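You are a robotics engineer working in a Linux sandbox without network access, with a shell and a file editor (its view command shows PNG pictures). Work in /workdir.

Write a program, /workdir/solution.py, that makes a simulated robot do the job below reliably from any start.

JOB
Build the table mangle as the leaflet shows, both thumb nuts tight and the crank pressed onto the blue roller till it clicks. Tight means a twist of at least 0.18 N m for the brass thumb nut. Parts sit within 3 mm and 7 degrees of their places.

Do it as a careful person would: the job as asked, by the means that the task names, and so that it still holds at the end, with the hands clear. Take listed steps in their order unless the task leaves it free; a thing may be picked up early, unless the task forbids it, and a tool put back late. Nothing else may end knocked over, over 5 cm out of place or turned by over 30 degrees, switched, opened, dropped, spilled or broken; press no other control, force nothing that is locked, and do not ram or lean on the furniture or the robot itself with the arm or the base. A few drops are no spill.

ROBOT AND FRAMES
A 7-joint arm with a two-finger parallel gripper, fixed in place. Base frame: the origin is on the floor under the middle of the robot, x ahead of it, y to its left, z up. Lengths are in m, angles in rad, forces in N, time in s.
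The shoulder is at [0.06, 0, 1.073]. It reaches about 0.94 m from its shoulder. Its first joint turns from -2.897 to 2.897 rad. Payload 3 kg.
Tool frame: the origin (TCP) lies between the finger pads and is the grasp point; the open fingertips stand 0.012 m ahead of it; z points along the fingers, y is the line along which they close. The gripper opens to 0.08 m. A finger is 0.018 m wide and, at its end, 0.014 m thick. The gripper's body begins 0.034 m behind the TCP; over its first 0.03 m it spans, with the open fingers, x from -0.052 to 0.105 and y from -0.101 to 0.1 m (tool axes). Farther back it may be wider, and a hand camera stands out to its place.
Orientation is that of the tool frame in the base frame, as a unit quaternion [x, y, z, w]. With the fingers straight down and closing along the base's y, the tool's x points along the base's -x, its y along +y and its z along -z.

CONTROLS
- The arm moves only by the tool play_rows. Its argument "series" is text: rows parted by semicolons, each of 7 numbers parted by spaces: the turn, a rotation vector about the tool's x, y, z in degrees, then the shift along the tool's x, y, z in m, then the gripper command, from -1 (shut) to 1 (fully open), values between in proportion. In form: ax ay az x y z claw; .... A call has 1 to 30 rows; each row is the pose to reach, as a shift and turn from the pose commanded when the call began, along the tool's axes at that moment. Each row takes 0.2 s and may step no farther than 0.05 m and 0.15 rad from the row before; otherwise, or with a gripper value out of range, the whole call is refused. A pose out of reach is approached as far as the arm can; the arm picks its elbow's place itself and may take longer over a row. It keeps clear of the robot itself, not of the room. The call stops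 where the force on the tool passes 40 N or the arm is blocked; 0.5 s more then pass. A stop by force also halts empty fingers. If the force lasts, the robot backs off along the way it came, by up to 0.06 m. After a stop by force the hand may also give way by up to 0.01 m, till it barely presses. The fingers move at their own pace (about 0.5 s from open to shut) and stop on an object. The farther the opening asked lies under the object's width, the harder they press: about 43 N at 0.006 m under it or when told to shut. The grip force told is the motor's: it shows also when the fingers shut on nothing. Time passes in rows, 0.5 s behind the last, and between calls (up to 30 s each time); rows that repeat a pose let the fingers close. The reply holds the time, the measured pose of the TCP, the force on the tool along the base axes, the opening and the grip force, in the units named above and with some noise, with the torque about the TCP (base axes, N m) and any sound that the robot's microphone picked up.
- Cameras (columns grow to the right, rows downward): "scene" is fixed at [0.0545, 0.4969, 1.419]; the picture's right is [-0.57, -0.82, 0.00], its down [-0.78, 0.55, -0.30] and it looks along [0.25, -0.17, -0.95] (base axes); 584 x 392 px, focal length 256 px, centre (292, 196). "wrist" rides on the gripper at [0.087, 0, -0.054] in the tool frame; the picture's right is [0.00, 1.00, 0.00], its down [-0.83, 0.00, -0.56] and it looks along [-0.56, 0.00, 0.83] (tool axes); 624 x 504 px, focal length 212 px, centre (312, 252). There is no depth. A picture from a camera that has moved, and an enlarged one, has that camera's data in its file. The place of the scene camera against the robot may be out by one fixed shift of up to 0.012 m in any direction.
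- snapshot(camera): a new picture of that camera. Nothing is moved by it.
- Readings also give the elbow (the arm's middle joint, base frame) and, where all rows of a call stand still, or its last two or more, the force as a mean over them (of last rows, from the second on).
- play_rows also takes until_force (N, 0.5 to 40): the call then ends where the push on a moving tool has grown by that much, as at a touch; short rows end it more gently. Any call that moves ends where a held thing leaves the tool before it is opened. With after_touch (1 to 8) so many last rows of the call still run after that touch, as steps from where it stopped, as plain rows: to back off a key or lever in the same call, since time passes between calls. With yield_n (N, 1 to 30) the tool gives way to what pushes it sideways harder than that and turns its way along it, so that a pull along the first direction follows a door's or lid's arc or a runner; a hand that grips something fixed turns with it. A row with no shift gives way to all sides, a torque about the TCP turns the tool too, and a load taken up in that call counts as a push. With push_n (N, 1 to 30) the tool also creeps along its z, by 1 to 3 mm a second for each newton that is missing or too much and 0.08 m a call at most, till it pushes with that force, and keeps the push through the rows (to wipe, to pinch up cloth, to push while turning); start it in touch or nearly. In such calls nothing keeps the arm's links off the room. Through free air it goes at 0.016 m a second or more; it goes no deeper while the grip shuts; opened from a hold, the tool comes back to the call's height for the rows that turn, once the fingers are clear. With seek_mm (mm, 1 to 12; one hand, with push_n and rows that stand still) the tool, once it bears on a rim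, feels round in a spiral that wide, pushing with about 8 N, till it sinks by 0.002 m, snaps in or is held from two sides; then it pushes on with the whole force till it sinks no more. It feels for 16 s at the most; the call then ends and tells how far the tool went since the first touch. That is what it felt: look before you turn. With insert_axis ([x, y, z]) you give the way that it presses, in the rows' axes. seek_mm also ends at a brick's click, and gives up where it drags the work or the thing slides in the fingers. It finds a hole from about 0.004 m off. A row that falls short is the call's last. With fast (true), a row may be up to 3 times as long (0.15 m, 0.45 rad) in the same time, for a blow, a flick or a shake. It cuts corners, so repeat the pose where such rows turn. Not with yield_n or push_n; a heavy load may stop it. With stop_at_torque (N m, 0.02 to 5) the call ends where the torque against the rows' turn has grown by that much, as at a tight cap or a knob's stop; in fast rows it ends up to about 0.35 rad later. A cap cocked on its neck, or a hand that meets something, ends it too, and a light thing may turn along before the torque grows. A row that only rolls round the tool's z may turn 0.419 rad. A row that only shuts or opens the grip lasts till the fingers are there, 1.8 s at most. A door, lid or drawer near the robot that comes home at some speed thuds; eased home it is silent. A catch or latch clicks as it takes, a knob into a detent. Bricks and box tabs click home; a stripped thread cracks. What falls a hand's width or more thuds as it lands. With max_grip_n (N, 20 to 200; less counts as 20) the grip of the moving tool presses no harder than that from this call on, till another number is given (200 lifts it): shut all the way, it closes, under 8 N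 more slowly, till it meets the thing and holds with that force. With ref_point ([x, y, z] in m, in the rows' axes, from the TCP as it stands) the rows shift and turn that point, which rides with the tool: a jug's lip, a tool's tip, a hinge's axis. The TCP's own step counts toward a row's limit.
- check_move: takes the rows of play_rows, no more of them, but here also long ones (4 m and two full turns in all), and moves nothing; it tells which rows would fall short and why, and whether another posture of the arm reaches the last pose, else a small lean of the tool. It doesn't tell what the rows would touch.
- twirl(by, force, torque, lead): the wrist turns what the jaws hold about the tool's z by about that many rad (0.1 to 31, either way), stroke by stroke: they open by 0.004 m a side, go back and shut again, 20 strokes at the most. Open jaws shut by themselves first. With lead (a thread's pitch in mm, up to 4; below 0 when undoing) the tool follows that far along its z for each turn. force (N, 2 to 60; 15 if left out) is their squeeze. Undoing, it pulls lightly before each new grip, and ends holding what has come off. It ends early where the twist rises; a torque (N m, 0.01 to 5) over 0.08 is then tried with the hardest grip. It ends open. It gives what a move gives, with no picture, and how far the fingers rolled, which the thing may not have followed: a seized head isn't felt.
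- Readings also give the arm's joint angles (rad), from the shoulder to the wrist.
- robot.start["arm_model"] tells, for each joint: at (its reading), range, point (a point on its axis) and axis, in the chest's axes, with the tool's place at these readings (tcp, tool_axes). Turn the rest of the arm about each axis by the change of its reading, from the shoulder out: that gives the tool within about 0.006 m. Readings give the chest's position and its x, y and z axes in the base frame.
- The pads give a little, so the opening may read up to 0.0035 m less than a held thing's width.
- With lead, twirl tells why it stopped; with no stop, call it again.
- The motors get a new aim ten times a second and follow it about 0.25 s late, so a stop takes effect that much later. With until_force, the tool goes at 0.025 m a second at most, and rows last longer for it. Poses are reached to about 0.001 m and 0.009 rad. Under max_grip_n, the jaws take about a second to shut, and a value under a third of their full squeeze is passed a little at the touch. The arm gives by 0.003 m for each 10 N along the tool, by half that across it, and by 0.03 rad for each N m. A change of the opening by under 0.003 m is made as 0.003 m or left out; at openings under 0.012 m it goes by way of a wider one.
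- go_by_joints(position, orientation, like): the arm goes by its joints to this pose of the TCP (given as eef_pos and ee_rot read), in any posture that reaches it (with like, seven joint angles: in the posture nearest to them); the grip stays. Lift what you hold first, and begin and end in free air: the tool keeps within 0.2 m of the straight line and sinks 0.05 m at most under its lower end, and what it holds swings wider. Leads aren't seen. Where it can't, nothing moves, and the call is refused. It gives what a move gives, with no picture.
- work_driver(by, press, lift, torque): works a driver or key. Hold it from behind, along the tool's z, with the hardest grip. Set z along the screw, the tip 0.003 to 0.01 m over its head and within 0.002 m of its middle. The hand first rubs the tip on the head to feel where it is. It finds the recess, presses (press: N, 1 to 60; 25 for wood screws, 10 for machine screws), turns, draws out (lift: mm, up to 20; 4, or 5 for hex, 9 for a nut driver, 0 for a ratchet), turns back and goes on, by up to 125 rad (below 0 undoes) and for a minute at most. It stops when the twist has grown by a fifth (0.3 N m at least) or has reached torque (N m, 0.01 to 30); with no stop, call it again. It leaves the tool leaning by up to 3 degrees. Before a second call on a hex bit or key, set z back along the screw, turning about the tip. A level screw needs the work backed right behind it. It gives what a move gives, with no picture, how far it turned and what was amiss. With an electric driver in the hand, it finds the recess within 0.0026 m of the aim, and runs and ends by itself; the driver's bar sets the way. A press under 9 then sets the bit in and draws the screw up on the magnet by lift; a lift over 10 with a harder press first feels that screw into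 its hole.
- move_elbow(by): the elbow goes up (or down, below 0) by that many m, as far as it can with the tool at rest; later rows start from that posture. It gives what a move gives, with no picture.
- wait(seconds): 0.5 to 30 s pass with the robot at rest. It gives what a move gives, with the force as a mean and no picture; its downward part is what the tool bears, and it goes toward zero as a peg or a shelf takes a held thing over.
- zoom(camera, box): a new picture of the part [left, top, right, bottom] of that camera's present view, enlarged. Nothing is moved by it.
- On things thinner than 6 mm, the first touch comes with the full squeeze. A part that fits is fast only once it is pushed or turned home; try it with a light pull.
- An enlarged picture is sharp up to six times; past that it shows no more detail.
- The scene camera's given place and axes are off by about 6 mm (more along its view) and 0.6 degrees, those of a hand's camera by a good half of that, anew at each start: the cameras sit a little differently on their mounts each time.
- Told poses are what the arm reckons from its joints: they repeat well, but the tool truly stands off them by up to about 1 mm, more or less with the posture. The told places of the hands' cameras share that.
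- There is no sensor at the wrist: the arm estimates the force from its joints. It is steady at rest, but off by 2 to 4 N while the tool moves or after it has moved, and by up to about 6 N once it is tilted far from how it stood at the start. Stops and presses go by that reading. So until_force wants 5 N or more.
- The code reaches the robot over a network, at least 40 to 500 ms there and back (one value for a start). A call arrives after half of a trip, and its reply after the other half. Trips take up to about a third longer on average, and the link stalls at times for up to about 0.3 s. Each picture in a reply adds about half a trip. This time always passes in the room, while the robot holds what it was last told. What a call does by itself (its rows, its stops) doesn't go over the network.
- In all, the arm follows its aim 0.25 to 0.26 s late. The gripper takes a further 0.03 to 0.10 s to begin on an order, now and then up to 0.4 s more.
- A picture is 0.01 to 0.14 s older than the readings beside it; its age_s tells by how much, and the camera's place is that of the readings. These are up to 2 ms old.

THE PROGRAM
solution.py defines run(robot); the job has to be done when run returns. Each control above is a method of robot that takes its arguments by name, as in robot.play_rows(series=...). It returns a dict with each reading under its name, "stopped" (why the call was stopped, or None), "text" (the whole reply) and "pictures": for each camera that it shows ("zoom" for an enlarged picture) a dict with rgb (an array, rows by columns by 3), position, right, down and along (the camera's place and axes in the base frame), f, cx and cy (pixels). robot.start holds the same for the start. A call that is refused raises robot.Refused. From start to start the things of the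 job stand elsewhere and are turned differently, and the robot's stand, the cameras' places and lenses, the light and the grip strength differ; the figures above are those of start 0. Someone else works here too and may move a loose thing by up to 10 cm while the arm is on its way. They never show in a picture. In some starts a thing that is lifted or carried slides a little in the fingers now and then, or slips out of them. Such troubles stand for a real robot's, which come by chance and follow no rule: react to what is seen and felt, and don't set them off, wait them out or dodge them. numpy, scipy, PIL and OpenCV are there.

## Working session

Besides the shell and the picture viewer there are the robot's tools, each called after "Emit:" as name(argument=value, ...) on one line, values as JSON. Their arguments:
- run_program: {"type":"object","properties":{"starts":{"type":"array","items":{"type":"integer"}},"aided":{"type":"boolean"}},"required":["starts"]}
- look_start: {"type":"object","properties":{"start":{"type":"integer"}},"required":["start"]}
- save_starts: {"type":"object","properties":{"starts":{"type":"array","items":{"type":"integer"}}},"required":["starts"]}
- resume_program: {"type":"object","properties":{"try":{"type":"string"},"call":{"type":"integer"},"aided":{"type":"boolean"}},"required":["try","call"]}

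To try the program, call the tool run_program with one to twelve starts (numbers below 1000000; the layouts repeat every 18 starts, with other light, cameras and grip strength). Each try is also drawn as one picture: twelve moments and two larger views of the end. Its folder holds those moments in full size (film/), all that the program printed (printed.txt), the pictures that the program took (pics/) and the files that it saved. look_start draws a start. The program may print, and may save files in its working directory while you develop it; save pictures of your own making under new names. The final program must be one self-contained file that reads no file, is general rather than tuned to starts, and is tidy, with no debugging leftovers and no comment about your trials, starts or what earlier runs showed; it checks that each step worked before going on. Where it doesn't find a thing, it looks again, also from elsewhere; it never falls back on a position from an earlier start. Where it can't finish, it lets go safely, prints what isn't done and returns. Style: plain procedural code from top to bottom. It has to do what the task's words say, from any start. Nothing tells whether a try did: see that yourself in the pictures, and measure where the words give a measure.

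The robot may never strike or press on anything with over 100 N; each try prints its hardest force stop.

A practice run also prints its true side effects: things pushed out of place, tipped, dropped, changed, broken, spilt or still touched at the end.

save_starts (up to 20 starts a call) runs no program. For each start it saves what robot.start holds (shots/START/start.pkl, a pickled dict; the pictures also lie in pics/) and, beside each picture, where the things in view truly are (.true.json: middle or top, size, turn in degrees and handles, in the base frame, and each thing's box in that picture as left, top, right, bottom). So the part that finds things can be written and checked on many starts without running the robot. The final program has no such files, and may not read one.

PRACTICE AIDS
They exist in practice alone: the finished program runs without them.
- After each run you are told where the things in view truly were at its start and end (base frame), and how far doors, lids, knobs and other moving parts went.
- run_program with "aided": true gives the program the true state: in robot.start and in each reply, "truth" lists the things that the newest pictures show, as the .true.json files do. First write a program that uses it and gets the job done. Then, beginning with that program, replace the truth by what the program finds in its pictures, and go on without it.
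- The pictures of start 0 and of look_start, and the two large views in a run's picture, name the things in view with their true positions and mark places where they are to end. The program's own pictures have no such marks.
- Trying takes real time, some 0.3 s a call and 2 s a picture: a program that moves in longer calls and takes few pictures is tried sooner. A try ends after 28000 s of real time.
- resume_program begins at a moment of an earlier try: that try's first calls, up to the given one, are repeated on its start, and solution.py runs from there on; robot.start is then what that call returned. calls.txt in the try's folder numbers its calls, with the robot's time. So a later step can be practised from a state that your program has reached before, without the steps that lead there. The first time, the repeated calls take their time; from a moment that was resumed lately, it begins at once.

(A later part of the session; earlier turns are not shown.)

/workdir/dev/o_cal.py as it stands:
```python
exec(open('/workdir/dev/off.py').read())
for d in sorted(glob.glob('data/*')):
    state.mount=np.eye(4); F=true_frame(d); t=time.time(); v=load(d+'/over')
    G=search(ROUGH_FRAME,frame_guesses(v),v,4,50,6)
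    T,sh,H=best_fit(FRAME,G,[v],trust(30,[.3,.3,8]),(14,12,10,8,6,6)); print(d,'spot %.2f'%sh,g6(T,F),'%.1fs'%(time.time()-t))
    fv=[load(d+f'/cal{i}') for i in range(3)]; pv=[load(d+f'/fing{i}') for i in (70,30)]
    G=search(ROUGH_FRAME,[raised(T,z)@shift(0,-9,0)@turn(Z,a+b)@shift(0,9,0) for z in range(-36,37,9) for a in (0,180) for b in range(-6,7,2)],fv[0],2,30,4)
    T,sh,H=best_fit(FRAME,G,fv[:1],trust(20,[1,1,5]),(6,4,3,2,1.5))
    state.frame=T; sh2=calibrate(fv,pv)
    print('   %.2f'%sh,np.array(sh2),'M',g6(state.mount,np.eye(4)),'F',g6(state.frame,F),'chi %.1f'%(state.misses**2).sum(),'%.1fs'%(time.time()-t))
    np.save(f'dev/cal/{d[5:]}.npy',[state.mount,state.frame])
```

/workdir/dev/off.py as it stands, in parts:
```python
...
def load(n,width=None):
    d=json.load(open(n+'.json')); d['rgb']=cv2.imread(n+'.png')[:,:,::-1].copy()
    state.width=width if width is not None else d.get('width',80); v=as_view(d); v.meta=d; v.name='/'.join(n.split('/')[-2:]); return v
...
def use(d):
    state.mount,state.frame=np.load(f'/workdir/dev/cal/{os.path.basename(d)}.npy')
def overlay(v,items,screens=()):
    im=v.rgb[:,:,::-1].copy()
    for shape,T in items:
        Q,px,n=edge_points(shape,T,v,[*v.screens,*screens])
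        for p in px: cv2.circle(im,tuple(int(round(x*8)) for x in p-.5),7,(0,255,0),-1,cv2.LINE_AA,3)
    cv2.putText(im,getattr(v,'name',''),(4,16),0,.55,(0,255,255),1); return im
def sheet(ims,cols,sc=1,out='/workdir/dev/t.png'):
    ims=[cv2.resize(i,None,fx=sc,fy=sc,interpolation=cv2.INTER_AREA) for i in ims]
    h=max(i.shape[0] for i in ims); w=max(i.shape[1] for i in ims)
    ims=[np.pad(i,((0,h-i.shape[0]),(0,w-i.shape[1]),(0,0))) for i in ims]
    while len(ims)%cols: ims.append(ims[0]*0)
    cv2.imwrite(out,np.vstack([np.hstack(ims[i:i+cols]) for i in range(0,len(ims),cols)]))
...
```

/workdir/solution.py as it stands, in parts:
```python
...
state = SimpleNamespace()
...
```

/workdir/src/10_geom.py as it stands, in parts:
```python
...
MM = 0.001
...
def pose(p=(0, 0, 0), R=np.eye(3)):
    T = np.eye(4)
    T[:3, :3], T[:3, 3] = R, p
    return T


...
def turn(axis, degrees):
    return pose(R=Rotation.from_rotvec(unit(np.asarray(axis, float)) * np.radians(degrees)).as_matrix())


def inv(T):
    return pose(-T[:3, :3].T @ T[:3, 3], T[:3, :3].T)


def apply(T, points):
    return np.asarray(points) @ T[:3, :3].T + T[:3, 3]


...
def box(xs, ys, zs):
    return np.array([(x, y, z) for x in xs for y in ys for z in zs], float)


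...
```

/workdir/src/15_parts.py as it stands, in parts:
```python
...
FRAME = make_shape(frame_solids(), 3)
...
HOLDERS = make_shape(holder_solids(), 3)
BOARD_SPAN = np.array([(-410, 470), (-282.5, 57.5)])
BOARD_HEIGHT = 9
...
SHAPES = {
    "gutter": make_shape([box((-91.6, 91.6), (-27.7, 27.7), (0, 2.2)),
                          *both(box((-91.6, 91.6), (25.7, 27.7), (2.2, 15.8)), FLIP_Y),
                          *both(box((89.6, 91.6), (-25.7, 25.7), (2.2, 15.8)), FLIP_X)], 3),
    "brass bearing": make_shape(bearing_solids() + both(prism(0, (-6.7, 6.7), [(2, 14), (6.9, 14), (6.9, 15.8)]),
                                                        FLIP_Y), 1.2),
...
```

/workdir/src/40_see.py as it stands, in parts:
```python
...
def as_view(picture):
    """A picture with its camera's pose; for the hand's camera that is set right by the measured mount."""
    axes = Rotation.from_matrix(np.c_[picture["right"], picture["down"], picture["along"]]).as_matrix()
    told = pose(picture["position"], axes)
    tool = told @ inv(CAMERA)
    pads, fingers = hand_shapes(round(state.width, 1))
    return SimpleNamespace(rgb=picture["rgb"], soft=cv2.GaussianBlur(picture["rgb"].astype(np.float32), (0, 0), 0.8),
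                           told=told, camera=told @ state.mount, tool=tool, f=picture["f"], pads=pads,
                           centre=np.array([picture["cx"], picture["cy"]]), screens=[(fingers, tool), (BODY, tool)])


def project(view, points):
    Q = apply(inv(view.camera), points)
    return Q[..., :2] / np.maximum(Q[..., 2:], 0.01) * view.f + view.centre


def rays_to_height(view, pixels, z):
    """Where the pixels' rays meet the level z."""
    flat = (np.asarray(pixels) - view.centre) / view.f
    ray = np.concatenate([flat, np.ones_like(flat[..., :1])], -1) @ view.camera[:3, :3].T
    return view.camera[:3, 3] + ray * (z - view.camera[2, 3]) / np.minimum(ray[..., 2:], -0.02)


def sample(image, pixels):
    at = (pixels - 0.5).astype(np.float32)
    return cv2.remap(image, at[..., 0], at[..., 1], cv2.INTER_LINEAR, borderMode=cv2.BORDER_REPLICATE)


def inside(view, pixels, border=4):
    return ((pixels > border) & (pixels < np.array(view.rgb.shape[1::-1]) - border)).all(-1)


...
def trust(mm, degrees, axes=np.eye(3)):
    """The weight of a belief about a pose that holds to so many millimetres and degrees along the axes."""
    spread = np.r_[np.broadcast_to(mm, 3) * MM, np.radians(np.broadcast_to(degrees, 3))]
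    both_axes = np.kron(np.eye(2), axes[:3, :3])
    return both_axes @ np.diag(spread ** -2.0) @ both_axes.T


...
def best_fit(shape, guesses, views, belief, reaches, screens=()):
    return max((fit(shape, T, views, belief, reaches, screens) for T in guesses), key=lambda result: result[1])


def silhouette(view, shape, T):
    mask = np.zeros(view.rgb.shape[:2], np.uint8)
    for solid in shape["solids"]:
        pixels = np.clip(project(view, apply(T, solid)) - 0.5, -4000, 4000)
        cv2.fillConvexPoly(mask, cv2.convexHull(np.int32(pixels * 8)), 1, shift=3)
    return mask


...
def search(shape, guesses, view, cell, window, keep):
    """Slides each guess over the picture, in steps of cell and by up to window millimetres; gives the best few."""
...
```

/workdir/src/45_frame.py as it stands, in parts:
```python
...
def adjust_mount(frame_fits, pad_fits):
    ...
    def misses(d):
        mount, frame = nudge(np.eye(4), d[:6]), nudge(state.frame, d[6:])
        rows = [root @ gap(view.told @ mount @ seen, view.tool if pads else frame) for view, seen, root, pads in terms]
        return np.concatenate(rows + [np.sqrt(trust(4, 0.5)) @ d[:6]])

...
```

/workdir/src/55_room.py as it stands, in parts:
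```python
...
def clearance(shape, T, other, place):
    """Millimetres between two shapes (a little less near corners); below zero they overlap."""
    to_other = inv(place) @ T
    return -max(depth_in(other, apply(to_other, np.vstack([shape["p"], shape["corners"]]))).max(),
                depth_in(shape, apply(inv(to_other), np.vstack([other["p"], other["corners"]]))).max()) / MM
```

```bash
cd /workdir && python - <<'E'
s=open('src/45_frame.py').read()
s=s.replace("return np.concatenate(rows + [np.sqrt(trust(4, 0.5)) @ d[:6]])","return np.concatenate(rows + [np.sqrt(trust(4, 0.5)) @ d[:6], frame[:2, 2] / np.radians(0.02)])")
open('src/45_frame.py','w').write(s)
E
python dev/o_cal.py | grep chi | cut -c1-150 | awk '{print $NF, $(NF-1)}' | tr '\n' ';'
cat > src/50_find.py <<'E'

# ---------------------------------------------------------------- finding the loose parts

SMALL = "brass bearing", "black bearing", "thumb nut", "spring"
LARGE = "feed shelf", "gutter", "top bar", "plain roller", "blue roller", "crank"
YAWS = {"thumb nut": (0, 15), "spring": (0,), "brass bearing": range(0, 180, 12), "black bearing": range(0, 180, 12),
        "crank": range(0, 360, 8), "blue roller": range(0, 360, 4)}


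def in_frame(points):
    """Points in the frame's millimetres."""
    return apply(inv(state.frame), points) / MM


def middle_of(name):
    corners = SHAPES[name]["corners"]
    return (corners.min(0) + corners.max(0)) / 2


def ground_at(points):
    """The height of the board or the table under the points."""
    flat = in_frame(points)[..., :2]
    on_board = ((flat > BOARD_SPAN[:, 0]) & (flat < BOARD_SPAN[:, 1])).all(-1)
    return state.frame[2, 3] - BOARD_HEIGHT * MM * ~on_board


def resting(name, T, spot):
    """The part, turned like T, let down with its middle over a spot."""
    T = pose(spot - T[:3, :3] @ middle_of(name), T[:3, :3])
    corners = apply(T, SHAPES[name]["corners"])
    return pose([0, 0, (ground_at(corners) - corners[:, 2]).max()]) @ T


def usual_turns(name):
    sides = (np.eye(4), turn(X, 180)) if name == "crank" else (np.eye(4),)
    return [turn(Z, yaw) @ side for side in sides for yaw in YAWS.get(name, range(0, 180, 4))]


def all_turns(name):
    """Turns that cover every way in which a small part can lie."""
    k = np.arange(170) + 0.5
    ups = [turn(Y, np.degrees(np.arccos(1 - 2 * i / 170))) @ turn(Z, 137.508 * i) for i in k]
    if name in ("thumb nut", "spring"):
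        return [inv(up) for up in ups if name != "spring" or up[2, 2] > -0.1]
    return [turn(Z, yaw) @ up for up in ups if up[2, 1] >= 0 for yaw in range(0, 360, 15)]


def board_colour(view):
    pixels = project(view, apply(state.frame, box(range(-390, 460, 15), range(-265, -60, 15), (0,)) * MM))
    return np.median(sample(view.soft, pixels[inside(view, pixels)][None])[0], axis=0)


def colour_share(name, view, T):
    """How much of the part's outline is filled with the part's colour."""
    mask = cv2.erode(silhouette(view, SHAPES[name], T), np.ones((3, 3), np.uint8)) > 0
    for screen, place in view.screens:
        mask &= silhouette(view, screen, place) == 0
    if not mask.any():
        return 0
    r, g, b = (view.soft[mask] / state.grey).T
    warm, light = (r - b) / (r + b + 0.3), (r + g + b) / 3
    red = (r > 1.5 * g) & (np.abs(g - b) < 0.35 * (r - g))
    grey, yellow = np.abs(warm) < 0.13, ((warm > 0.13) | (warm > 0.03) & (light > 1.6)) & ~red
    return {"gutter": grey, "spring": grey, "top bar": red, "blue roller": warm < -0.13, "black bearing": grey & (light < 0.9),
            "crank": yellow | grey & (light < 0.9)}.get(name, yellow).mean()


def sharp_edges(view):
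    down, right = np.gradient(view.soft, axis=(0, 1))
    return np.sqrt((down ** 2 + right ** 2).sum(2)) > 0.075 * (view.soft.mean(2) + 25)


def widened(mask, pixels):
    size = 2 * int(round(pixels)) + 1
    return cv2.dilate(mask.astype(np.uint8), cv2.getStructuringElement(cv2.MORPH_ELLIPSE, (size, size))) > 0


def stray_patches(view, things):
    """Patches of edges on the work area that no known thing accounts for, as points over the board; largest first."""
    per_mm = view.f * MM / (view.camera[2, 3] - state.frame[2, 3])
    known = np.zeros(view.rgb.shape[:2], np.uint8)
    rim = apply(state.frame, box(*(BOARD_SPAN + [1, -1]), (0,))[[0, 1, 3, 2]] * MM)
    rim = project(view, np.concatenate([np.linspace(a, b, 60) for a, b in zip(rim, np.roll(rim, 1, 0))]))
    cv2.polylines(known, [np.int32(np.clip(rim, -4000, 4000))], True, 1, int(4 * per_mm) + 1)
    for shape, T in [(FRAME, state.frame), (HOLDERS, state.frame), *view.screens, *things]:
        known |= silhouette(view, shape, T)
    rows, columns = np.nonzero(sharp_edges(view) & ~widened(known, 3 * per_mm))
    points = rays_to_height(view, np.c_[columns, rows] + 0.5, state.frame[2, 3] + 8 * MM)
    x, y, _ = in_frame(points).T
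    near = (np.abs(x - 30) < 500) & (y > -308) & (y < np.where(np.abs(x) < 240, 60, 130))
    stray = np.zeros_like(known)
    stray[rows[near], columns[near]] = 1
    count, labels = cv2.connectedComponents(widened(stray, 3 * per_mm).astype(np.uint8))
    patches = [points[near & (labels[rows, columns] == k)] for k in range(1, count)]
    return sorted([p for p in patches if len(p) > 40 * per_mm ** 2 and np.ptp(p, axis=0).max() > 9 * MM],
                  key=len, reverse=True)


def recognise(name, turns, spot, window, views, screens=(), keep=3):
    """The part's best pose near a spot, with the share of its edges and of its colour that the views bear out."""
    cell = 1 if name in SMALL else 2.2
    guesses = search(SHAPES[name], [resting(name, T, spot) for T in turns], views[0], cell, window, keep)
    if not guesses:
        return None, 0, 0
    belief = trust((6, 6, 3), (8, 8, 12) if name in SMALL else (2, 2, 5))
    T, share, _ = best_fit(SHAPES[name], guesses, views, belief, np.array([3, 2.5, 2, 1.5, 1, 0.7]) * cell, screens)
    return T, share, np.mean([colour_share(name, view, T) for view in views])


def sort_out(views):
    """The loose parts that the views show, each as (name, pose), and the spots of what could not be named."""
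    parts, unnamed = [], []
    for names, least in (LARGE, 45), (SMALL, 0):
        for view in views:
            tried = []
            while True:
                things = [(SHAPES[name], T) for name, T in state.built + parts]
                patches = [p for p in stray_patches(view, things) if np.ptp(p, axis=0).max() > least * MM
                           and not any(np.linalg.norm(p.mean(0) - t) < 3 * MM for t in tried)]
                if not patches:
                    break
                low, high = patches[0].min(0), patches[0].max(0)
                tried.append(patches[0].mean(0))
                window = np.clip((high - low).max() / MM / 2, 12, 60)
                taken = [name for name, _ in state.built + parts if name in LARGE]
                found = [(name, *recognise(name, usual_turns(name), (low + high) / 2, window, [view], things))
                         for name in names if name not in taken]
                if state.debug: print('  ', view.name, in_frame((low+high)/2)[:2].round(), (high-low)[:2].round(3)*1000, [(f[0][:7], round(f[2],2), round(f[3],2)) for f in found])
                found = [f for f in found if f[2] > 0.5 and f[3] > 0.5]
                if found:
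                    parts.append(max(found, key=lambda f: f[2])[:2])
                elif names is SMALL:
                    unnamed.append((low + high) / 2)
    return parts, unnamed
E
cat >> dev/off.py <<'E'
NAME={'mangle gutter':'gutter','drive roller':'blue roller','coil spring':'spring','mangle top bar':'top bar','brass thumb nut':'thumb nut','black roller crank':'crank'}
def truths(d):
    out=[]
    for t in json.load(open(d+'/truth.json')):
        n=NAME.get(t['name'],t['name'])
        if n in SHAPES: out.append((n,np.array(t['centre']),t))
    return out
def mosaic(d,i):
    a,b=load(f'{d}/survey{i}0'),load(f'{d}/survey{i}1'); f=a.f*.75
    def span(v): return (np.array([[0,0],[624,504]])-v.centre)/v.f
    lo=np.minimum(span(a)[0],span(b)[0]); hi=np.maximum(span(a)[1],span(b)[1]); lo[0]=max(span(a)[0,0],span(b)[0,0]); hi[0]=min(span(a)[1,0],span(b)[1,0])
    size=((hi-lo)*f).astype(int); g=np.stack(np.meshgrid(np.arange(size[0]),np.arange(size[1])),-1)+.5; flat=g/f+lo
    im=sample(a.rgb,flat*a.f+a.centre); pb=flat*b.f+b.centre; m=inside(b,pb,0)&~inside(a,flat*a.f+a.centre,0); im[m]=sample(b.rgb,pb)[m]
    state.width=80; v=as_view(dict(a.meta,rgb=im,f=f,cx=-lo[0]*f,cy=-lo[1]*f)); v.name=f'{d[-2:]}/{i}'; return v
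E
cat > dev/o_sur.py <<'E'
exec(open('/workdir/dev/off.py').read())
state.debug=int(sys.argv[1]); ims=[]
for s in sys.argv[2:]:
    d='data/'+s; use(d); V=[mosaic(d,i) for i in (1,0,2)]; state.grey=board_colour(V[0]); state.built=[]; t=time.time()
    parts,un=sort_out(V); TR=truths(d); left=list(TR); msg=[]
    for n,T in parts:
        c=apply(T,middle_of(n)); k=np.argmin([np.linalg.norm(c-x[1]) for x in TR]); e=np.linalg.norm(c-TR[k][1])/MM
        if TR[k][0]!=n or e>5: msg.append(f'BAD {n}@{in_frame(c)[:2].round()} is {TR[k][0]} T{TR[k][2]["tilt"]} e{e:.0f}')
        left=[x for x in left if x is not TR[k]]
    for n,c,tt in left: msg.append(f'miss {n} T{tt["tilt"]} un{min([np.linalg.norm((c-u)[:2])/MM for u in un]+[999]):.0f}')
    print(s,len(parts),'un',len(un),'%.0fs'%(time.time()-t),'; '.join(msg))
    for v in V:
        im=overlay(v,[(SHAPES[n],T) for n,T in parts])
        for u in un: cv2.circle(im,tuple(int(x) for x in project(v,u)),14,(0,0,255),1)
        ims.append(im)
sheet(ims[:9],3)
E
python dev/o_sur.py 1 18 | sed 's/np.float64//g; s/np.float32//g; s/[()'"'"']//g'
```

```text
2.9s 31.2;2.8s 18.7;2.9s 8.8;2.8s 6.9;2.8s 12.1;2.9s 15.7;2.7s 13.3;2.8s 13.5;2.9s 12.2;2.8s 12.4;2.8s 12.9;2.9s 8.5;2.9s 12.4;3.0s 20.1;3.0s 10.4;   18/1 [  57. -212.] [147.  62.] [feed sh, 0.59, 0.05, gutter, 0.67, 1.0, top bar, 0.4, 0.0, plain r, 0.4, 0.07, blue ro, 0.38, 0.0, crank, 0.51, 0.21]
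   18/1 [ 28. -74.] [121. 121.] [feed sh, 0.36, 0.02, top bar, 0.28, 0.99, plain r, 0.53, 0.03, blue ro, 0.46, 0.0, crank, 0.59, 0.19]
   18/1 [-101. -283.] [60. 59.] [feed sh, 0.28, 0.61, top bar, 0.19, 0.0, plain r, 0.45, 0.99, blue ro, 0.57, 0.0, crank, 0.58, 1.0]
   18/1 [-159.  -69.] [33. 58.] [feed sh, 0.31, 0.01, top bar, 0.24, 0.6, plain r, 0.43, 0.0, blue ro, 0.34, 0.0]
   18/1 [  69. -162.] [51.  8.] [feed sh, 0.7, 0.0, top bar, 0.42, 0.0, plain r, 0.25, 0.0, blue ro, 0.31, 0.0]
   18/0 [-235. -244.] [165. 127.] [feed sh, 0.97, 1.0, top bar, 0.65, 0.0, plain r, 0.27, 1.0, blue ro, 0.35, 0.0]
   18/0 [-336.  -14.] [102.  89.] [top bar, 0.94, 0.99, plain r, 0.33, 0.07, blue ro, 0.34, 0.0]
   18/0 [-417. -145.] [77. 64.] [plain r, 0.38, 0.45, blue ro, 0.43, 0.0]
   18/0 [-261. -259.] [79. 79.] [plain r, 0.11, 0.94, blue ro, 0.22, 0.0]
   18/0 [-349.  -19.] [77. 62.] [plain r, 0.35, 0.05, blue ro, 0.37, 0.0]
   18/0 [-126.   -3.] [66. 66.] [plain r, 0.37, 0.01, blue ro, 0.42, 0.0]
   18/2 [350. -59.] [163. 166.] [plain r, 0.88, 0.0, blue ro, 0.86, 0.87]
   18/2 [299.  29.] [175. 145.] [plain r, 0.86, 0.9]
   18/2 [ 339. -274.] [79. 79.] []
   18/2 [359. -78.] [150. 127.] []
   18/2 [ 212. -275.] [92. 92.] []
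   18/2 [ 144. -130.] [16. 61.] []
   18/2 [408.  -4.] [50. 30.] []
   18/2 [418. 129.] [46. 46.] []
   18/1 [-147. -119.] [35. 38.] [brass b, 0.38, 0.73, black b, 0.42, 0.18, thumb n, 0.81, 1.0, spring, 0.41, 0.0]
   18/1 [ 28. -74.] [121. 121.] [brass b, 0.59, 0.03, black b, 0.44, 0.04, thumb n, 0.42, 0.04, spring, 0.43, 0.14]
   18/1 [-159.  -69.] [33. 58.] [brass b, 0.71, 0.04, black b, 0.46, 0.31, thumb n, 0.73, 0.02, spring, 0.76, 1.0]
   18/1 [-100. -266.] [33. 29.] [brass b, 0.78, 1.0, black b, 0.76, 0.0, thumb n, 0.55, 0.85, spring, 0.59, 0.22]
   18/1 [-141. -125.] [35. 22.] [brass b, 0.41, 0.75, black b, 0.45, 0.17, thumb n, 0.73, 0.97, spring, 0.44, 0.0]
   18/1 [-152.  -76.] [33. 39.] [brass b, 0.49, 0.01, black b, 0.45, 0.32, thumb n, 0.73, 0.02, spring, 0.81, 1.0]
   18/1 [  69. -162.] [51.  8.] [brass b, 0.33, 0.0, black b, 0.32, 0.27, thumb n, 0.3, 0.0, spring, 0.19, 1.0]
   18/1 [-103.  -74.] [19. 24.] [brass b, 0.37, 0.0, black b, 0.3, 0.06, thumb n, 0.34, 0.0, spring, 0.32, 0.07]
   18/1 [-142.  -79.] [21. 21.] [brass b, 0.34, 0.0, black b, 0.43, 0.27, thumb n, 0.31, 0.0, spring, 0.61, 1.0]
   18/1 [ -72. -285.] [21. 15.] [brass b, 0.32, 0.69, black b, 0.35, 0.27, thumb n, 0.25, 1.0, spring, 0.31, 0.36]
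   18/1 [ 100. -121.] [27.  5.] [brass b, 0.38, 0.0, black b, 0.37, 0.23, thumb n, 0.36, 0.0, spring, 0.44, 1.0]
   18/0 [-222. -147.] [41. 40.] [brass b, 0.98, 0.61, black b, 0.79, 0.0, thumb n, 0.58, 0.64, spring, 0.64, 0.47]
   18/0 [-417. -145.] [77. 64.] [brass b, 0.88, 0.07, black b, 0.87, 0.92, thumb n, 0.77, 1.0, spring, 0.47, 0.0]
   18/0 [-418. -160.] [53. 44.] [brass b, 0.61, 1.0, black b, 0.49, 0.17, thumb n, 0.78, 1.0, spring, 0.57, 0.0]
   18/0 [-348. -134.] [42. 41.] [brass b, 0.84, 0.04, black b, 0.79, 0.96, thumb n, 0.67, 0.22, spring, 0.71, 0.95]
   18/0 [-377. -204.] [26. 23.] [brass b, 0.48, 0.03, black b, 0.41, 0.63, thumb n, 0.57, 0.01, spring, 0.84, 0.99]
   18/0 [-234. -151.] [17. 30.] [brass b, 0.72, 0.63, black b, 0.75, 0.0, thumb n, 0.39, 0.73, spring, 0.46, 0.39]
   18/0 [-261. -259.] [79. 79.] [brass b, 0.27, 0.33, black b, 0.26, 0.21, thumb n, 0.18, 0.21, spring, 0.19, 0.93]
   18/0 [-349.  -19.] [77. 62.] [brass b, 0.43, 0.0, black b, 0.34, 0.07, thumb n, 0.56, 0.0, spring, 0.55, 0.0]
   18/0 [-126.   -3.] [66. 66.] [brass b, 0.62, 0.01, black b, 0.57, 0.15, thumb n, 0.57, 0.01, spring, 0.44, 0.19]
   18/0 [-159. -124.] [20. 26.] [brass b, 0.46, 0.58, black b, 0.41, 0.08, thumb n, 0.87, 0.61, spring, 0.37, 0.94]
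   18/0 [-360. -142.] [13. 35.] [brass b, 0.67, 0.26, black b, 0.71, 0.89, thumb n, 0.72, 0.21, spring, 0.65, 0.95]
   18/0 [-439.  -80.] [39. 37.] [brass b, 0.39, 1.0, black b, 0.3, 0.01, thumb n, 0.42, 1.0, spring, 0.29, 0.0]
   18/0 [-390. -109.] [18. 28.] [brass b, 0.95, 0.06, black b, 0.83, 0.93, thumb n, 0.7, 0.17, spring, 0.64, 0.93]
   18/0 [-414. -140.] [18. 21.] [brass b, 0.54, 1.0, black b, 0.52, 0.68, thumb n, 0.38, 1.0, spring, 0.31, 0.0]
   18/0 [-182.  -71.] [ 9. 20.] [brass b, 0.53, 0.06, black b, 0.5, 0.23, thumb n, 0.71, 0.07, spring, 0.91, 0.93]
   18/0 [-436. -168.] [17. 12.] [brass b, 0.58, 1.0, black b, 0.63, 0.0, thumb n, 0.7, 1.0, spring, 0.53, 0.0]
   18/2 [ 339. -274.] [79. 79.] [brass b, 0.62, 0.03, black b, 0.55, 0.97, thumb n, 0.49, 0.0, spring, 0.55, 1.0]
   18/2 [359. -78.] [150. 127.] [brass b, 0.61, 0.0, black b, 0.54, 0.41, thumb n, 0.41, 0.01, spring, 0.4, 0.94]
   18/2 [ 288. -289.] [37. 27.] [brass b, 0.37, 0.95, black b, 0.43, 0.39, thumb n, 0.46, 1.0, spring, 0.44, 0.0]
   18/2 [ 212. -275.] [92. 92.] [brass b, 0.37, 0.86, black b, 0.32, 0.24, thumb n, 0.69, 0.91, spring, 0.39, 0.06]
   18/2 [ 144. -130.] [16. 61.] [brass b, 0.5, 0.0, black b, 0.46, 0.24, thumb n, 0.45, 0.0, spring, 0.32, 1.0]
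   18/2 [408.  -4.] [50. 30.] [brass b, 0.53, 0.17, black b, 0.47, 0.48, thumb n, 0.52, 0.05, spring, 0.45, 1.0]
   18/2 [342. -11.] [36. 32.] [brass b, 0.82, 0.75, black b, 0.4, 0.57, thumb n, 0.6, 0.8, spring, 0.43, 0.69]
   18/2 [ 311. -266.] [52. 28.] [brass b, 0.63, 0.02, black b, 0.55, 0.98, thumb n, 0.81, 0.0, spring, 0.6, 1.0]
   18/2 [ 143. -177.] [33.  7.] [brass b, 0.36, 0.0, black b, 0.44, 0.52, thumb n, 0.34, 0.0, spring, 0.29, 1.0]
   18/2 [418. 129.] [46. 46.] [brass b, 0.47, 0.97, black b, 0.37, 0.0, thumb n, 0.53, 0.96, spring, 0.4, 0.55]
   18/2 [213.   4.] [18. 22.] [brass b, 0.6, 0.18, black b, 0.49, 0.38, thumb n, 0.51, 0.05, spring, 0.61, 1.0]
   18/2 [278.  -9.] [25. 21.] [brass b, 0.75, 0.78, black b, 0.29, 0.55, thumb n, 0.62, 0.87, spring, 0.44, 0.66]
   18/2 [212. -71.] [17. 21.] [brass b, 0.82, 0.03, black b, 0.8, 0.4, thumb n, 0.53, 0.03, spring, 0.36, 0.83]
   18/2 [ 194. -275.] [67. 67.] [brass b, 0.25, 1.0, black b, 0.22, 0.0, thumb n, 0.22, 1.0, spring, 0.08, 0.02]
   18/2 [432. 127.] [28. 24.] [brass b, 0.45, 0.97, black b, 0.26, 0.0, thumb n, 0.44, 1.0, spring, 0.39, 0.01]
   18/2 [239.  -9.] [13. 17.] [brass b, 0.91, 0.87, black b, 0.45, 0.29, thumb n, 0.76, 0.9, spring, 0.55, 0.68]
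   18/2 [ 322. -186.] [16. 26.] [brass b, 0.44, 0.6, black b, 0.43, 0.41, thumb n, 0.58, 0.62, spring, 0.49, 0.35]
   18/2 [329. -11.] [18. 14.] [brass b, 0.77, 0.7, black b, 0.33, 0.48, thumb n, 0.6, 0.79, spring, 0.35, 0.84]
   18/2 [ 367. -274.] [40. 40.] [brass b, 0.31, 0.24, black b, 0.31, 0.44, thumb n, 0.22, 0.0, spring, 0.26, 1.0]
   18/2 [240. -84.] [10. 13.] [brass b, 0.9, 0.14, black b, 0.88, 0.18, thumb n, 0.67, 0.02, spring, 0.62, 0.17]
18 34 un 19 25s BAD crank@[-123. -292.] is brass bearing T0 e32; BAD spring@[-158.  -70.] is spring T0 e14; BAD brass bearing@[-417. -153.] is thumb nut T42 e21; BAD black bearing@[ 330. -260.] is crank T87 e37; BAD thumb nut@[ 257. -279.] is crank T87 e39; BAD brass bearing@[356.   5.] is plain roller T90 e43; BAD spring@[ 334. -256.] is crank T87 e42; BAD thumb nut@[410. 150.] is plain roller T90 e168; BAD spring@[208.  12.] is plain roller T90 e107; BAD brass bearing@[274.   6.] is plain roller T90 e42; BAD brass bearing@[248.   4.] is plain roller T90 e68; BAD thumb nut@[ 331. -183.] is crank T87 e93; BAD brass bearing@[342.   5.] is plain roller T90 e30
```

```bash
cd /workdir && cat > dev/o3.py <<'E'
exec(open('/workdir/dev/off.py').read())
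ims=[]
for s in sys.argv[1:]:
  d='data/'+s; use(d)
  for i in (2,1,0):
    v=mosaic(d,i); im=v.rgb[:,:,::-1].copy(); down,right=np.gradient(v.soft,axis=(0,1)); g=np.sqrt((down**2+right**2).sum(2))/(v.soft.mean(2)+25)
    lap=np.linalg.norm(v.soft-cv2.GaussianBlur(v.soft,(0,0),1.2),axis=2)/(v.soft.mean(2)+25)
    im=im//2; im[g>.075]=(255,0,0); im[g>.15]=(0,255,0); im[lap>.08]=(0,0,255); ims.append(im)
sheet(ims,3,1.1)
E
python dev/o3.py 18 27
```

```text
(no output)
```

View /workdir/dev/t.png

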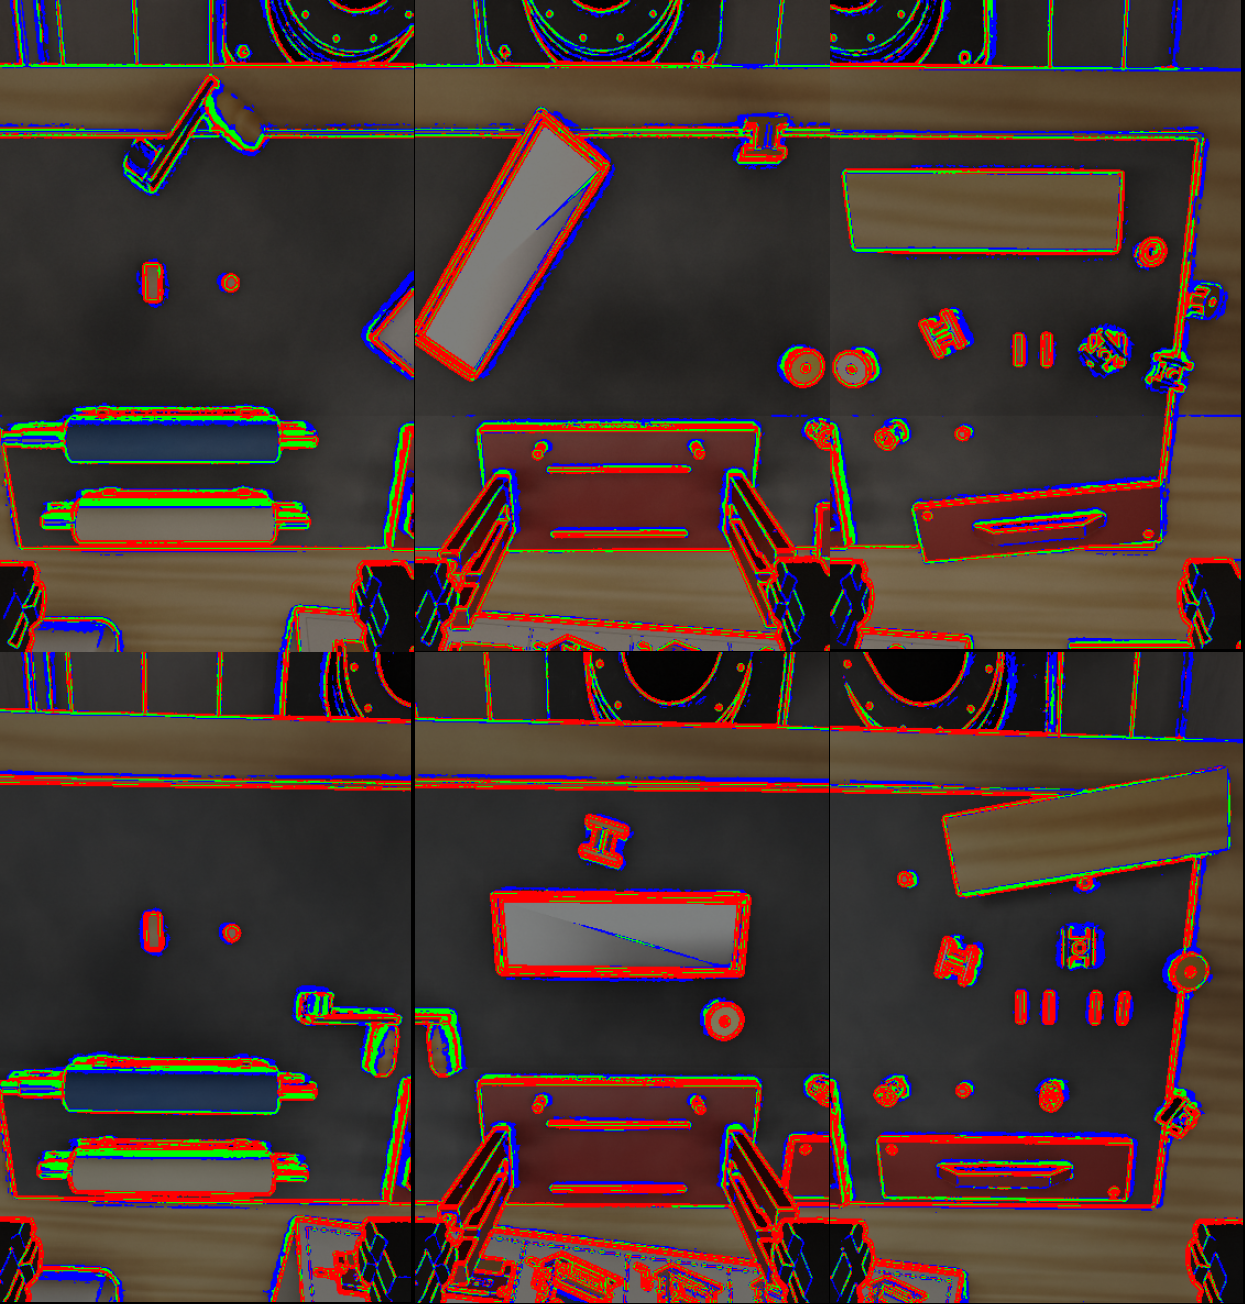

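```bash
cd /workdir && python - <<'E'
s=open('src/50_find.py').read()
a=s.index("def sharp_edges"); b=s.index("def widened")
s=s[:a]+'''def sharp_edges(view):
    detail = np.linalg.norm(view.soft - cv2.GaussianBlur(view.soft, (0, 0), 1.2), axis=2)
    return detail > 0.07 * (view.soft.mean(2) + 25)


'''+s[b:]
a=s.index("def stray_patches"); b=s.index("def recognise"); c=s.index("def sort_out")
s=s[:a]+'''def stray_patches(view, things):
    """Patches of sharp edges on the work area that no known thing accounts for, as points just over the board."""
    per_mm = view.f * MM / (view.camera[2, 3] - state.frame[2, 3])
    known = np.zeros(view.rgb.shape[:2], np.uint8)
    rim = apply(state.frame, box(*(BOARD_SPAN + [1, -1]), (0,))[[0, 1, 3, 2]] * MM)
    rim = project(view, np.concatenate([np.linspace(a, b, 60) for a, b in zip(rim, np.roll(rim, 1, 0))]))
    cv2.polylines(known, [np.int32(np.clip(rim, -4000, 4000))], True, 1, int(3 * per_mm) + 1)
    for shape, T in [(FRAME, state.frame), (HOLDERS, state.frame), *view.screens, *things]:
        known |= silhouette(view, shape, T)
    rows, columns = np.nonzero(sharp_edges(view) & ~widened(known, 4 * per_mm))
    points = rays_to_height(view, np.c_[columns, rows] + 0.5, state.frame[2, 3] + 8 * MM)
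    x, y, _ = in_frame(points).T
    near = (np.abs(x - 30) < 500) & (y > -306) & (y < np.where(x < -200, 130, 60))
    stray = np.zeros_like(known)
    stray[rows[near], columns[near]] = 1
    count, labels = cv2.connectedComponents(widened(stray, 3.5 * per_mm).astype(np.uint8))
    patches = [points[near & (labels[rows, columns] == k)] for k in range(1, count)]
    return [p for p in patches if len(p) > 25 * per_mm ** 2]


def outline_of(patch):
    """A patch's middle, and its length and breadth in millimetres."""
    (x, y), sides, _ = cv2.minAreaRect(np.float32(patch[:, :2] / MM))
    return np.array([x * MM, y * MM, patch[0, 2]]), max(sides), min(sides)


'''+'''def recognise(name, turns, spot, window, views, screens=(), keep=3):
    """The part's best pose near a spot, with the share of its edges and of its colour that the views bear out."""
    cell = 1 if name in SMALL else 2.2
    guesses = search(SHAPES[name], [resting(name, T, spot) for T in turns], views[0], cell, window, keep)
    if not guesses:
        return None, 0, 0
    belief = trust((6, 6, 3), (8, 8, 12) if name in SMALL else (2, 2, 5))
    T, share, _ = best_fit(SHAPES[name], guesses, views, belief, np.array([3, 2.5, 2, 1.5, 1, 0.7]) * cell, screens)
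    return T, share, colour_share(name, views[0], T)


def large_parts(views, names, things):
    """The best match in the views for each of the named large parts, if it is good enough."""
    matches = []
    for view in views:
        for spot, length, _ in map(outline_of, stray_patches(view, things)):
            for name in names:
                if length > 0.5 * np.ptp(SHAPES[name]["corners"], axis=0).max() / MM:
                    others = [v for v in views if v is not view and inside(v, project(v, spot), 30)]
                    T, edges, colour = recognise(name, usual_turns(name), spot, 50, [view] + others, things, 4)
                    if edges > 0.45 and colour > 0.6:
                        shown = inside(view, project(view, apply(T, SHAPES[name]["p"]))).mean()
                        matches.append((edges * colour * shown, name, T))
    found = {}
    for score, name, T in sorted(matches, key=lambda match: -match[0]):
        if state.debug: print('   %s %.2f'%(name,score),in_frame(apply(T,middle_of(name))).round())
        if score > 0.35 and all(clearance(SHAPES[name], T, SHAPES[other], place) > -4 for other, place in found.items()):
            found.setdefault(name, T)
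    return list(found.items())


def small_spots(views, things):
    """Where something small may lie that is not among the known things; the plainest first."""
    spots = []
    for patch in sorted((p for view in views for p in stray_patches(view, things)), key=len, reverse=True):
        spot, length, breadth = outline_of(patch)
        if length > 10 and breadth > 6 and all(np.linalg.norm(spot - other) > 18 * MM for other in spots):
            spots.append(spot)
    return spots
'''
open('src/50_find.py','w').write(s)
E
cat > dev/o_sur.py <<'E'
exec(open('/workdir/dev/off.py').read())
state.debug=int(sys.argv[1]); ims=[]
for s in sys.argv[2:]:
    d='data/'+s; use(d); V=[mosaic(d,i) for i in (1,0,2)]; state.grey=board_colour(V[0]); t=time.time()
    parts=large_parts(V,LARGE,[]); un=small_spots(V,[(SHAPES[n],T) for n,T in parts]); TR=truths(d); msg=[]; used=set()
    for n,c,tt in TR:
        if n in LARGE:
            e=[np.linalg.norm(apply(T,middle_of(n))-c)/MM for m,T in parts if m==n]
            if not e or e[0]>3: msg.append(f'{n} {np.round(e)}')
        else:
            e=[np.linalg.norm((c-u)[:2])/MM for u in un]; used.add(np.argmin(e))
            if min(e)>8: msg.append(f'{n} T{tt["tilt"]} un{min(e):.0f}')
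    print(s,len(parts),'un',len(un),'%.0fs'%(time.time()-t),'; '.join(msg),'extra',[tuple(in_frame(u)[:2].round().astype(int).tolist()) for k,u in enumerate(un) if k not in used],flush=True)
    for v in V:
        im=overlay(v,[(SHAPES[n],T) for n,T in parts])
        for u in un: cv2.circle(im,tuple(int(x) for x in project(v,u)),14,(0,0,255),1)
        ims.append(im)
sheet(ims[:9],3)
E
export OMP_NUM_THREADS=1; (python dev/o_sur.py 0 18 19 20 21 22 23 24 25 > /tmp/a.txt &  python dev/o_sur.py 0 26 27 28 29 30 33 34 > /tmp/b.txt; wait); cat /tmp/a.txt /tmp/b.txt
```

```text
18 5 un 18 7s plain roller [5.]; blue roller []; black bearing T0 un9; crank [27.] extra [(314, -82), (421, -62), (224, -63), (342, -8), (210, -271), (409, 1), (283, -8), (214, 6), (240, -8), (327, -271)]
19 4 un 19 5s gutter [310.]; blue roller []; feed shelf []; thumb nut T0 un13 extra [(107, -212), (161, -220), (314, -83), (133, -144), (422, -70), (221, -73), (106, -295), (-210, 99), (-139, -199), (164, -294), (-159, -269)]
20 5 un 16 6s plain roller [4.]; blue roller [] extra [(315, -82), (422, -61), (-229, 117), (223, -64), (344, -9), (283, -8), (407, 0), (215, 4)]
21 6 un 13 6s gutter [4.]; plain roller [4.]; black bearing T0 un14; feed shelf [4.]; crank [6.] extra [(-228, -274), (343, -8), (285, -7), (223, 3), (409, 2)]
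22 5 un 20 5s plain roller [5.]; blue roller []; brass bearing T0 un11; spring T0 un12; black bearing T0 un12; feed shelf [119.]; crank [5.] extra [(314, -81), (-68, -242), (421, -57), (224, -65), (30, -268), (284, -7), (343, -7), (-162, -264), (407, 1), (-395, -184), (214, 5), (239, -7)]
23 5 un 14 7s gutter [4.]; blue roller []; brass bearing T0 un10; spring T0 un9; feed shelf [3.] extra [(421, -58), (315, -82), (220, -72), (-136, -262), (-134, -168), (-398, -132)]
24 5 un 17 6s gutter [405.]; blue roller []; black bearing T0 un12; thumb nut T0 un13 extra [(-86, -207), (58, -200), (-22, -294), (315, -82), (418, -59), (223, -63), (-23, -123), (424, 7), (-103, -154)]
25 5 un 11 6s blue roller []; brass bearing T0 un44; feed shelf [3.] extra [(315, -83), (422, -62), (221, -73)]
26 5 un 14 6s gutter [329.]; blue roller []; brass bearing T0 un11; brass bearing T0 un8 extra [(85, -234), (178, -248), (315, -83), (422, -60), (223, -64), (-315, -268)]
27 5 un 13 6s blue roller []; feed shelf [16.]; thumb nut T0 un10 extra [(315, -82), (421, -59), (221, -72), (-211, 125), (-418, -162)]
28 5 un 16 7s gutter [298.]; plain roller [615.]; blue roller []; black bearing T90 un149 extra [(201, -235), (113, -247), (184, -202), (314, -83), (420, -63), (222, -64), (-209, 107), (206, 14), (427, 15)]
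29 5 un 16 6s gutter [262.]; plain roller [634.]; blue roller []; spring T90 un123; feed shelf [5.] extra [(105, -200), (193, -153), (315, -84), (170, -196), (421, -61), (223, -65), (210, 21), (151, -146), (428, 13)]
30 5 un 18 6s gutter [288.]; blue roller []; black bearing T20 un13; thumb nut T0 un18; black bearing T0 un51; black bearing T0 un54; black bearing T0 un80 extra [(294, -229), (189, -151), (123, -221), (113, -295), (314, -82), (421, -58), (-225, 100), (224, -66), (145, -177), (-128, -294)]
33 5 un 12 5s blue roller []; spring T0 un10; feed shelf [3.] extra [(314, -84), (417, -57), (221, -73), (-214, 98)]
34 5 un 15 7s gutter [3.]; blue roller [] extra [(314, -81), (-238, 106), (422, -62), (223, -65), (222, 3), (340, -10), (282, -9)]
```

```bash
cd /workdir && sed -i 's/                    if edges > 0.45 and colour > 0.6:/                    if state.debug>1 and edges>.45: print(view.name,name,in_frame(apply(T,middle_of(name))).round(),"%.2f %.2f"%(edges,colour))\n&/' src/50_find.py && export OMP_NUM_THREADS=1; python dev/o_sur.py 2 28 19 22 | grep -E "gutter|roller|shelf" | head -70
```

```text
28/0 feed shelf [-247. -269.   30.] 0.63 0.61
28/0 gutter [-264. -231.   -1.] 0.57 0.05
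28/0 plain roller [-221. -291.   24.] 0.69 0.96
28/0 blue roller [-210. -291.   24.] 0.66 0.00
28/0 feed shelf [-260. -223.   26.] 0.97 1.00
28/0 gutter [-264. -231.   -2.] 0.54 0.05
28/0 feed shelf [-260. -223.   26.] 0.97 1.00
28/0 gutter [-246. -231.   -2.] 0.57 0.06
28/0 feed shelf [-261.  -17.   37.] 0.62 0.00
28/0 gutter [-266.    9.    5.] 0.45 0.03
28/0 feed shelf [-239.  -24.   23.] 0.48 0.00
28/0 gutter [-225.    3.    3.] 0.48 0.03
28/2 feed shelf [ 175. -229.   32.] 0.96 0.00
28/2 gutter [ 168. -233.    5.] 0.84 1.00
28/2 feed shelf [ 180. -228.   32.] 0.84 0.00
28/2 feed shelf [304. -59.  37.] 0.65 0.00
28/2 feed shelf [316. -74.  14.] 0.65 0.02
28/2 feed shelf [319.  -1.  24.] 0.72 0.67
28/2 gutter [316.  22.   2.] 0.66 0.90
28/2 plain roller [315.  14.  20.] 0.68 0.71
28/2 blue roller [326.  12.  19.] 0.67 0.00
   feed shelf 0.97 [-260. -223.   26.]
   feed shelf 0.97 [-260. -223.   26.]
   gutter 0.59 [316.  22.   2.]
   gutter 0.50 [ 168. -233.    5.]
   plain roller 0.49 [-221. -291.   24.]
   feed shelf 0.48 [319.  -1.  24.]
   plain roller 0.48 [315.  14.  20.]
   feed shelf 0.37 [-247. -269.   30.]
28 5 un 16 7s gutter [298.]; plain roller [615.]; blue roller []; black bearing T90 un149 extra [(201, -235), (113, -247), (184, -202), (314, -83), (420, -63), (222, -64), (-209, 107), (206, 14), (427, 15)]
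19/1 feed shelf [ 119. -220.   22.] 0.86 0.00
19/1 gutter [ 126. -228.    8.] 0.47 0.95
19/1 plain roller [ 124. -224.   21.] 0.61 0.00
19/0 feed shelf [-255.  -17.   23.] 0.51 0.00
19/0 blue roller [-281.   -3.    7.] 0.46 0.00
19/0 feed shelf [-275.  -18.   43.] 0.76 0.00
19/0 feed shelf [-283.  -17.   24.] 0.51 0.00
19/2 feed shelf [ 156. -226.   28.] 0.50 0.15
19/2 gutter [ 137. -229.    9.] 0.59 0.85
19/2 feed shelf [318. -75.  17.] 0.53 0.01
19/2 feed shelf [316. -74.  14.] 0.61 0.01
19/2 gutter [317.  21.   6.] 0.72 0.86
19/2 feed shelf [318.  -1.  23.] 0.56 0.78
19/2 gutter [316.  23.   2.] 0.61 0.87
19/2 plain roller [315.  13.  18.] 0.85 0.87
19/2 blue roller [326.  12.  19.] 0.76 0.00
   plain roller 0.74 [315.  13.  18.]
   gutter 0.62 [317.  21.   6.]
   gutter 0.53 [316.  23.   2.]
   feed shelf 0.43 [318.  -1.  23.]
   gutter 0.28 [ 126. -228.    8.]
   gutter 0.19 [ 137. -229.    9.]
19 4 un 19 5s gutter [310.]; blue roller []; feed shelf []; thumb nut T0 un13 extra [(107, -212), (161, -220), (314, -83), (133, -144), (422, -70), (221, -73), (106, -295), (-210, 99), (-139, -199), (164, -294), (-159, -269)]
22/1 feed shelf [ -93. -260.   24.] 0.97 1.00
22/1 feed shelf [  -2. -182.   21.] 0.85 0.71
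22/1 gutter [   0. -181.    6.] 0.82 1.00
22/0 feed shelf [-276.  -16.   40.] 0.75 0.00
22/0 gutter [-284.    7.   10.] 0.46 0.06
22/0 feed shelf [-280.  -14.   37.] 0.65 0.00
22/0 feed shelf [-268.   39.   27.] 0.46 0.87
22/2 feed shelf [ 283. -287.   26.] 0.59 0.71
22/2 feed shelf [311. -73.  17.] 0.56 0.02
22/2 feed shelf [319. -74.  18.] 0.55 0.02
22/2 feed shelf [317. -72.  14.] 0.62 0.01
22/2 gutter [313.  23.   5.] 0.58 0.88
22/2 feed shelf [308.  -1.  26.] 0.73 0.76
22/2 gutter [318.  22.   5.] 0.62 0.88
22/2 plain roller [315.  17.  22.] 0.71 0.83
22/2 blue roller [327.  17.  22.] 0.65 0.00
   gutter 0.82 [   0. -181.    6.]
```

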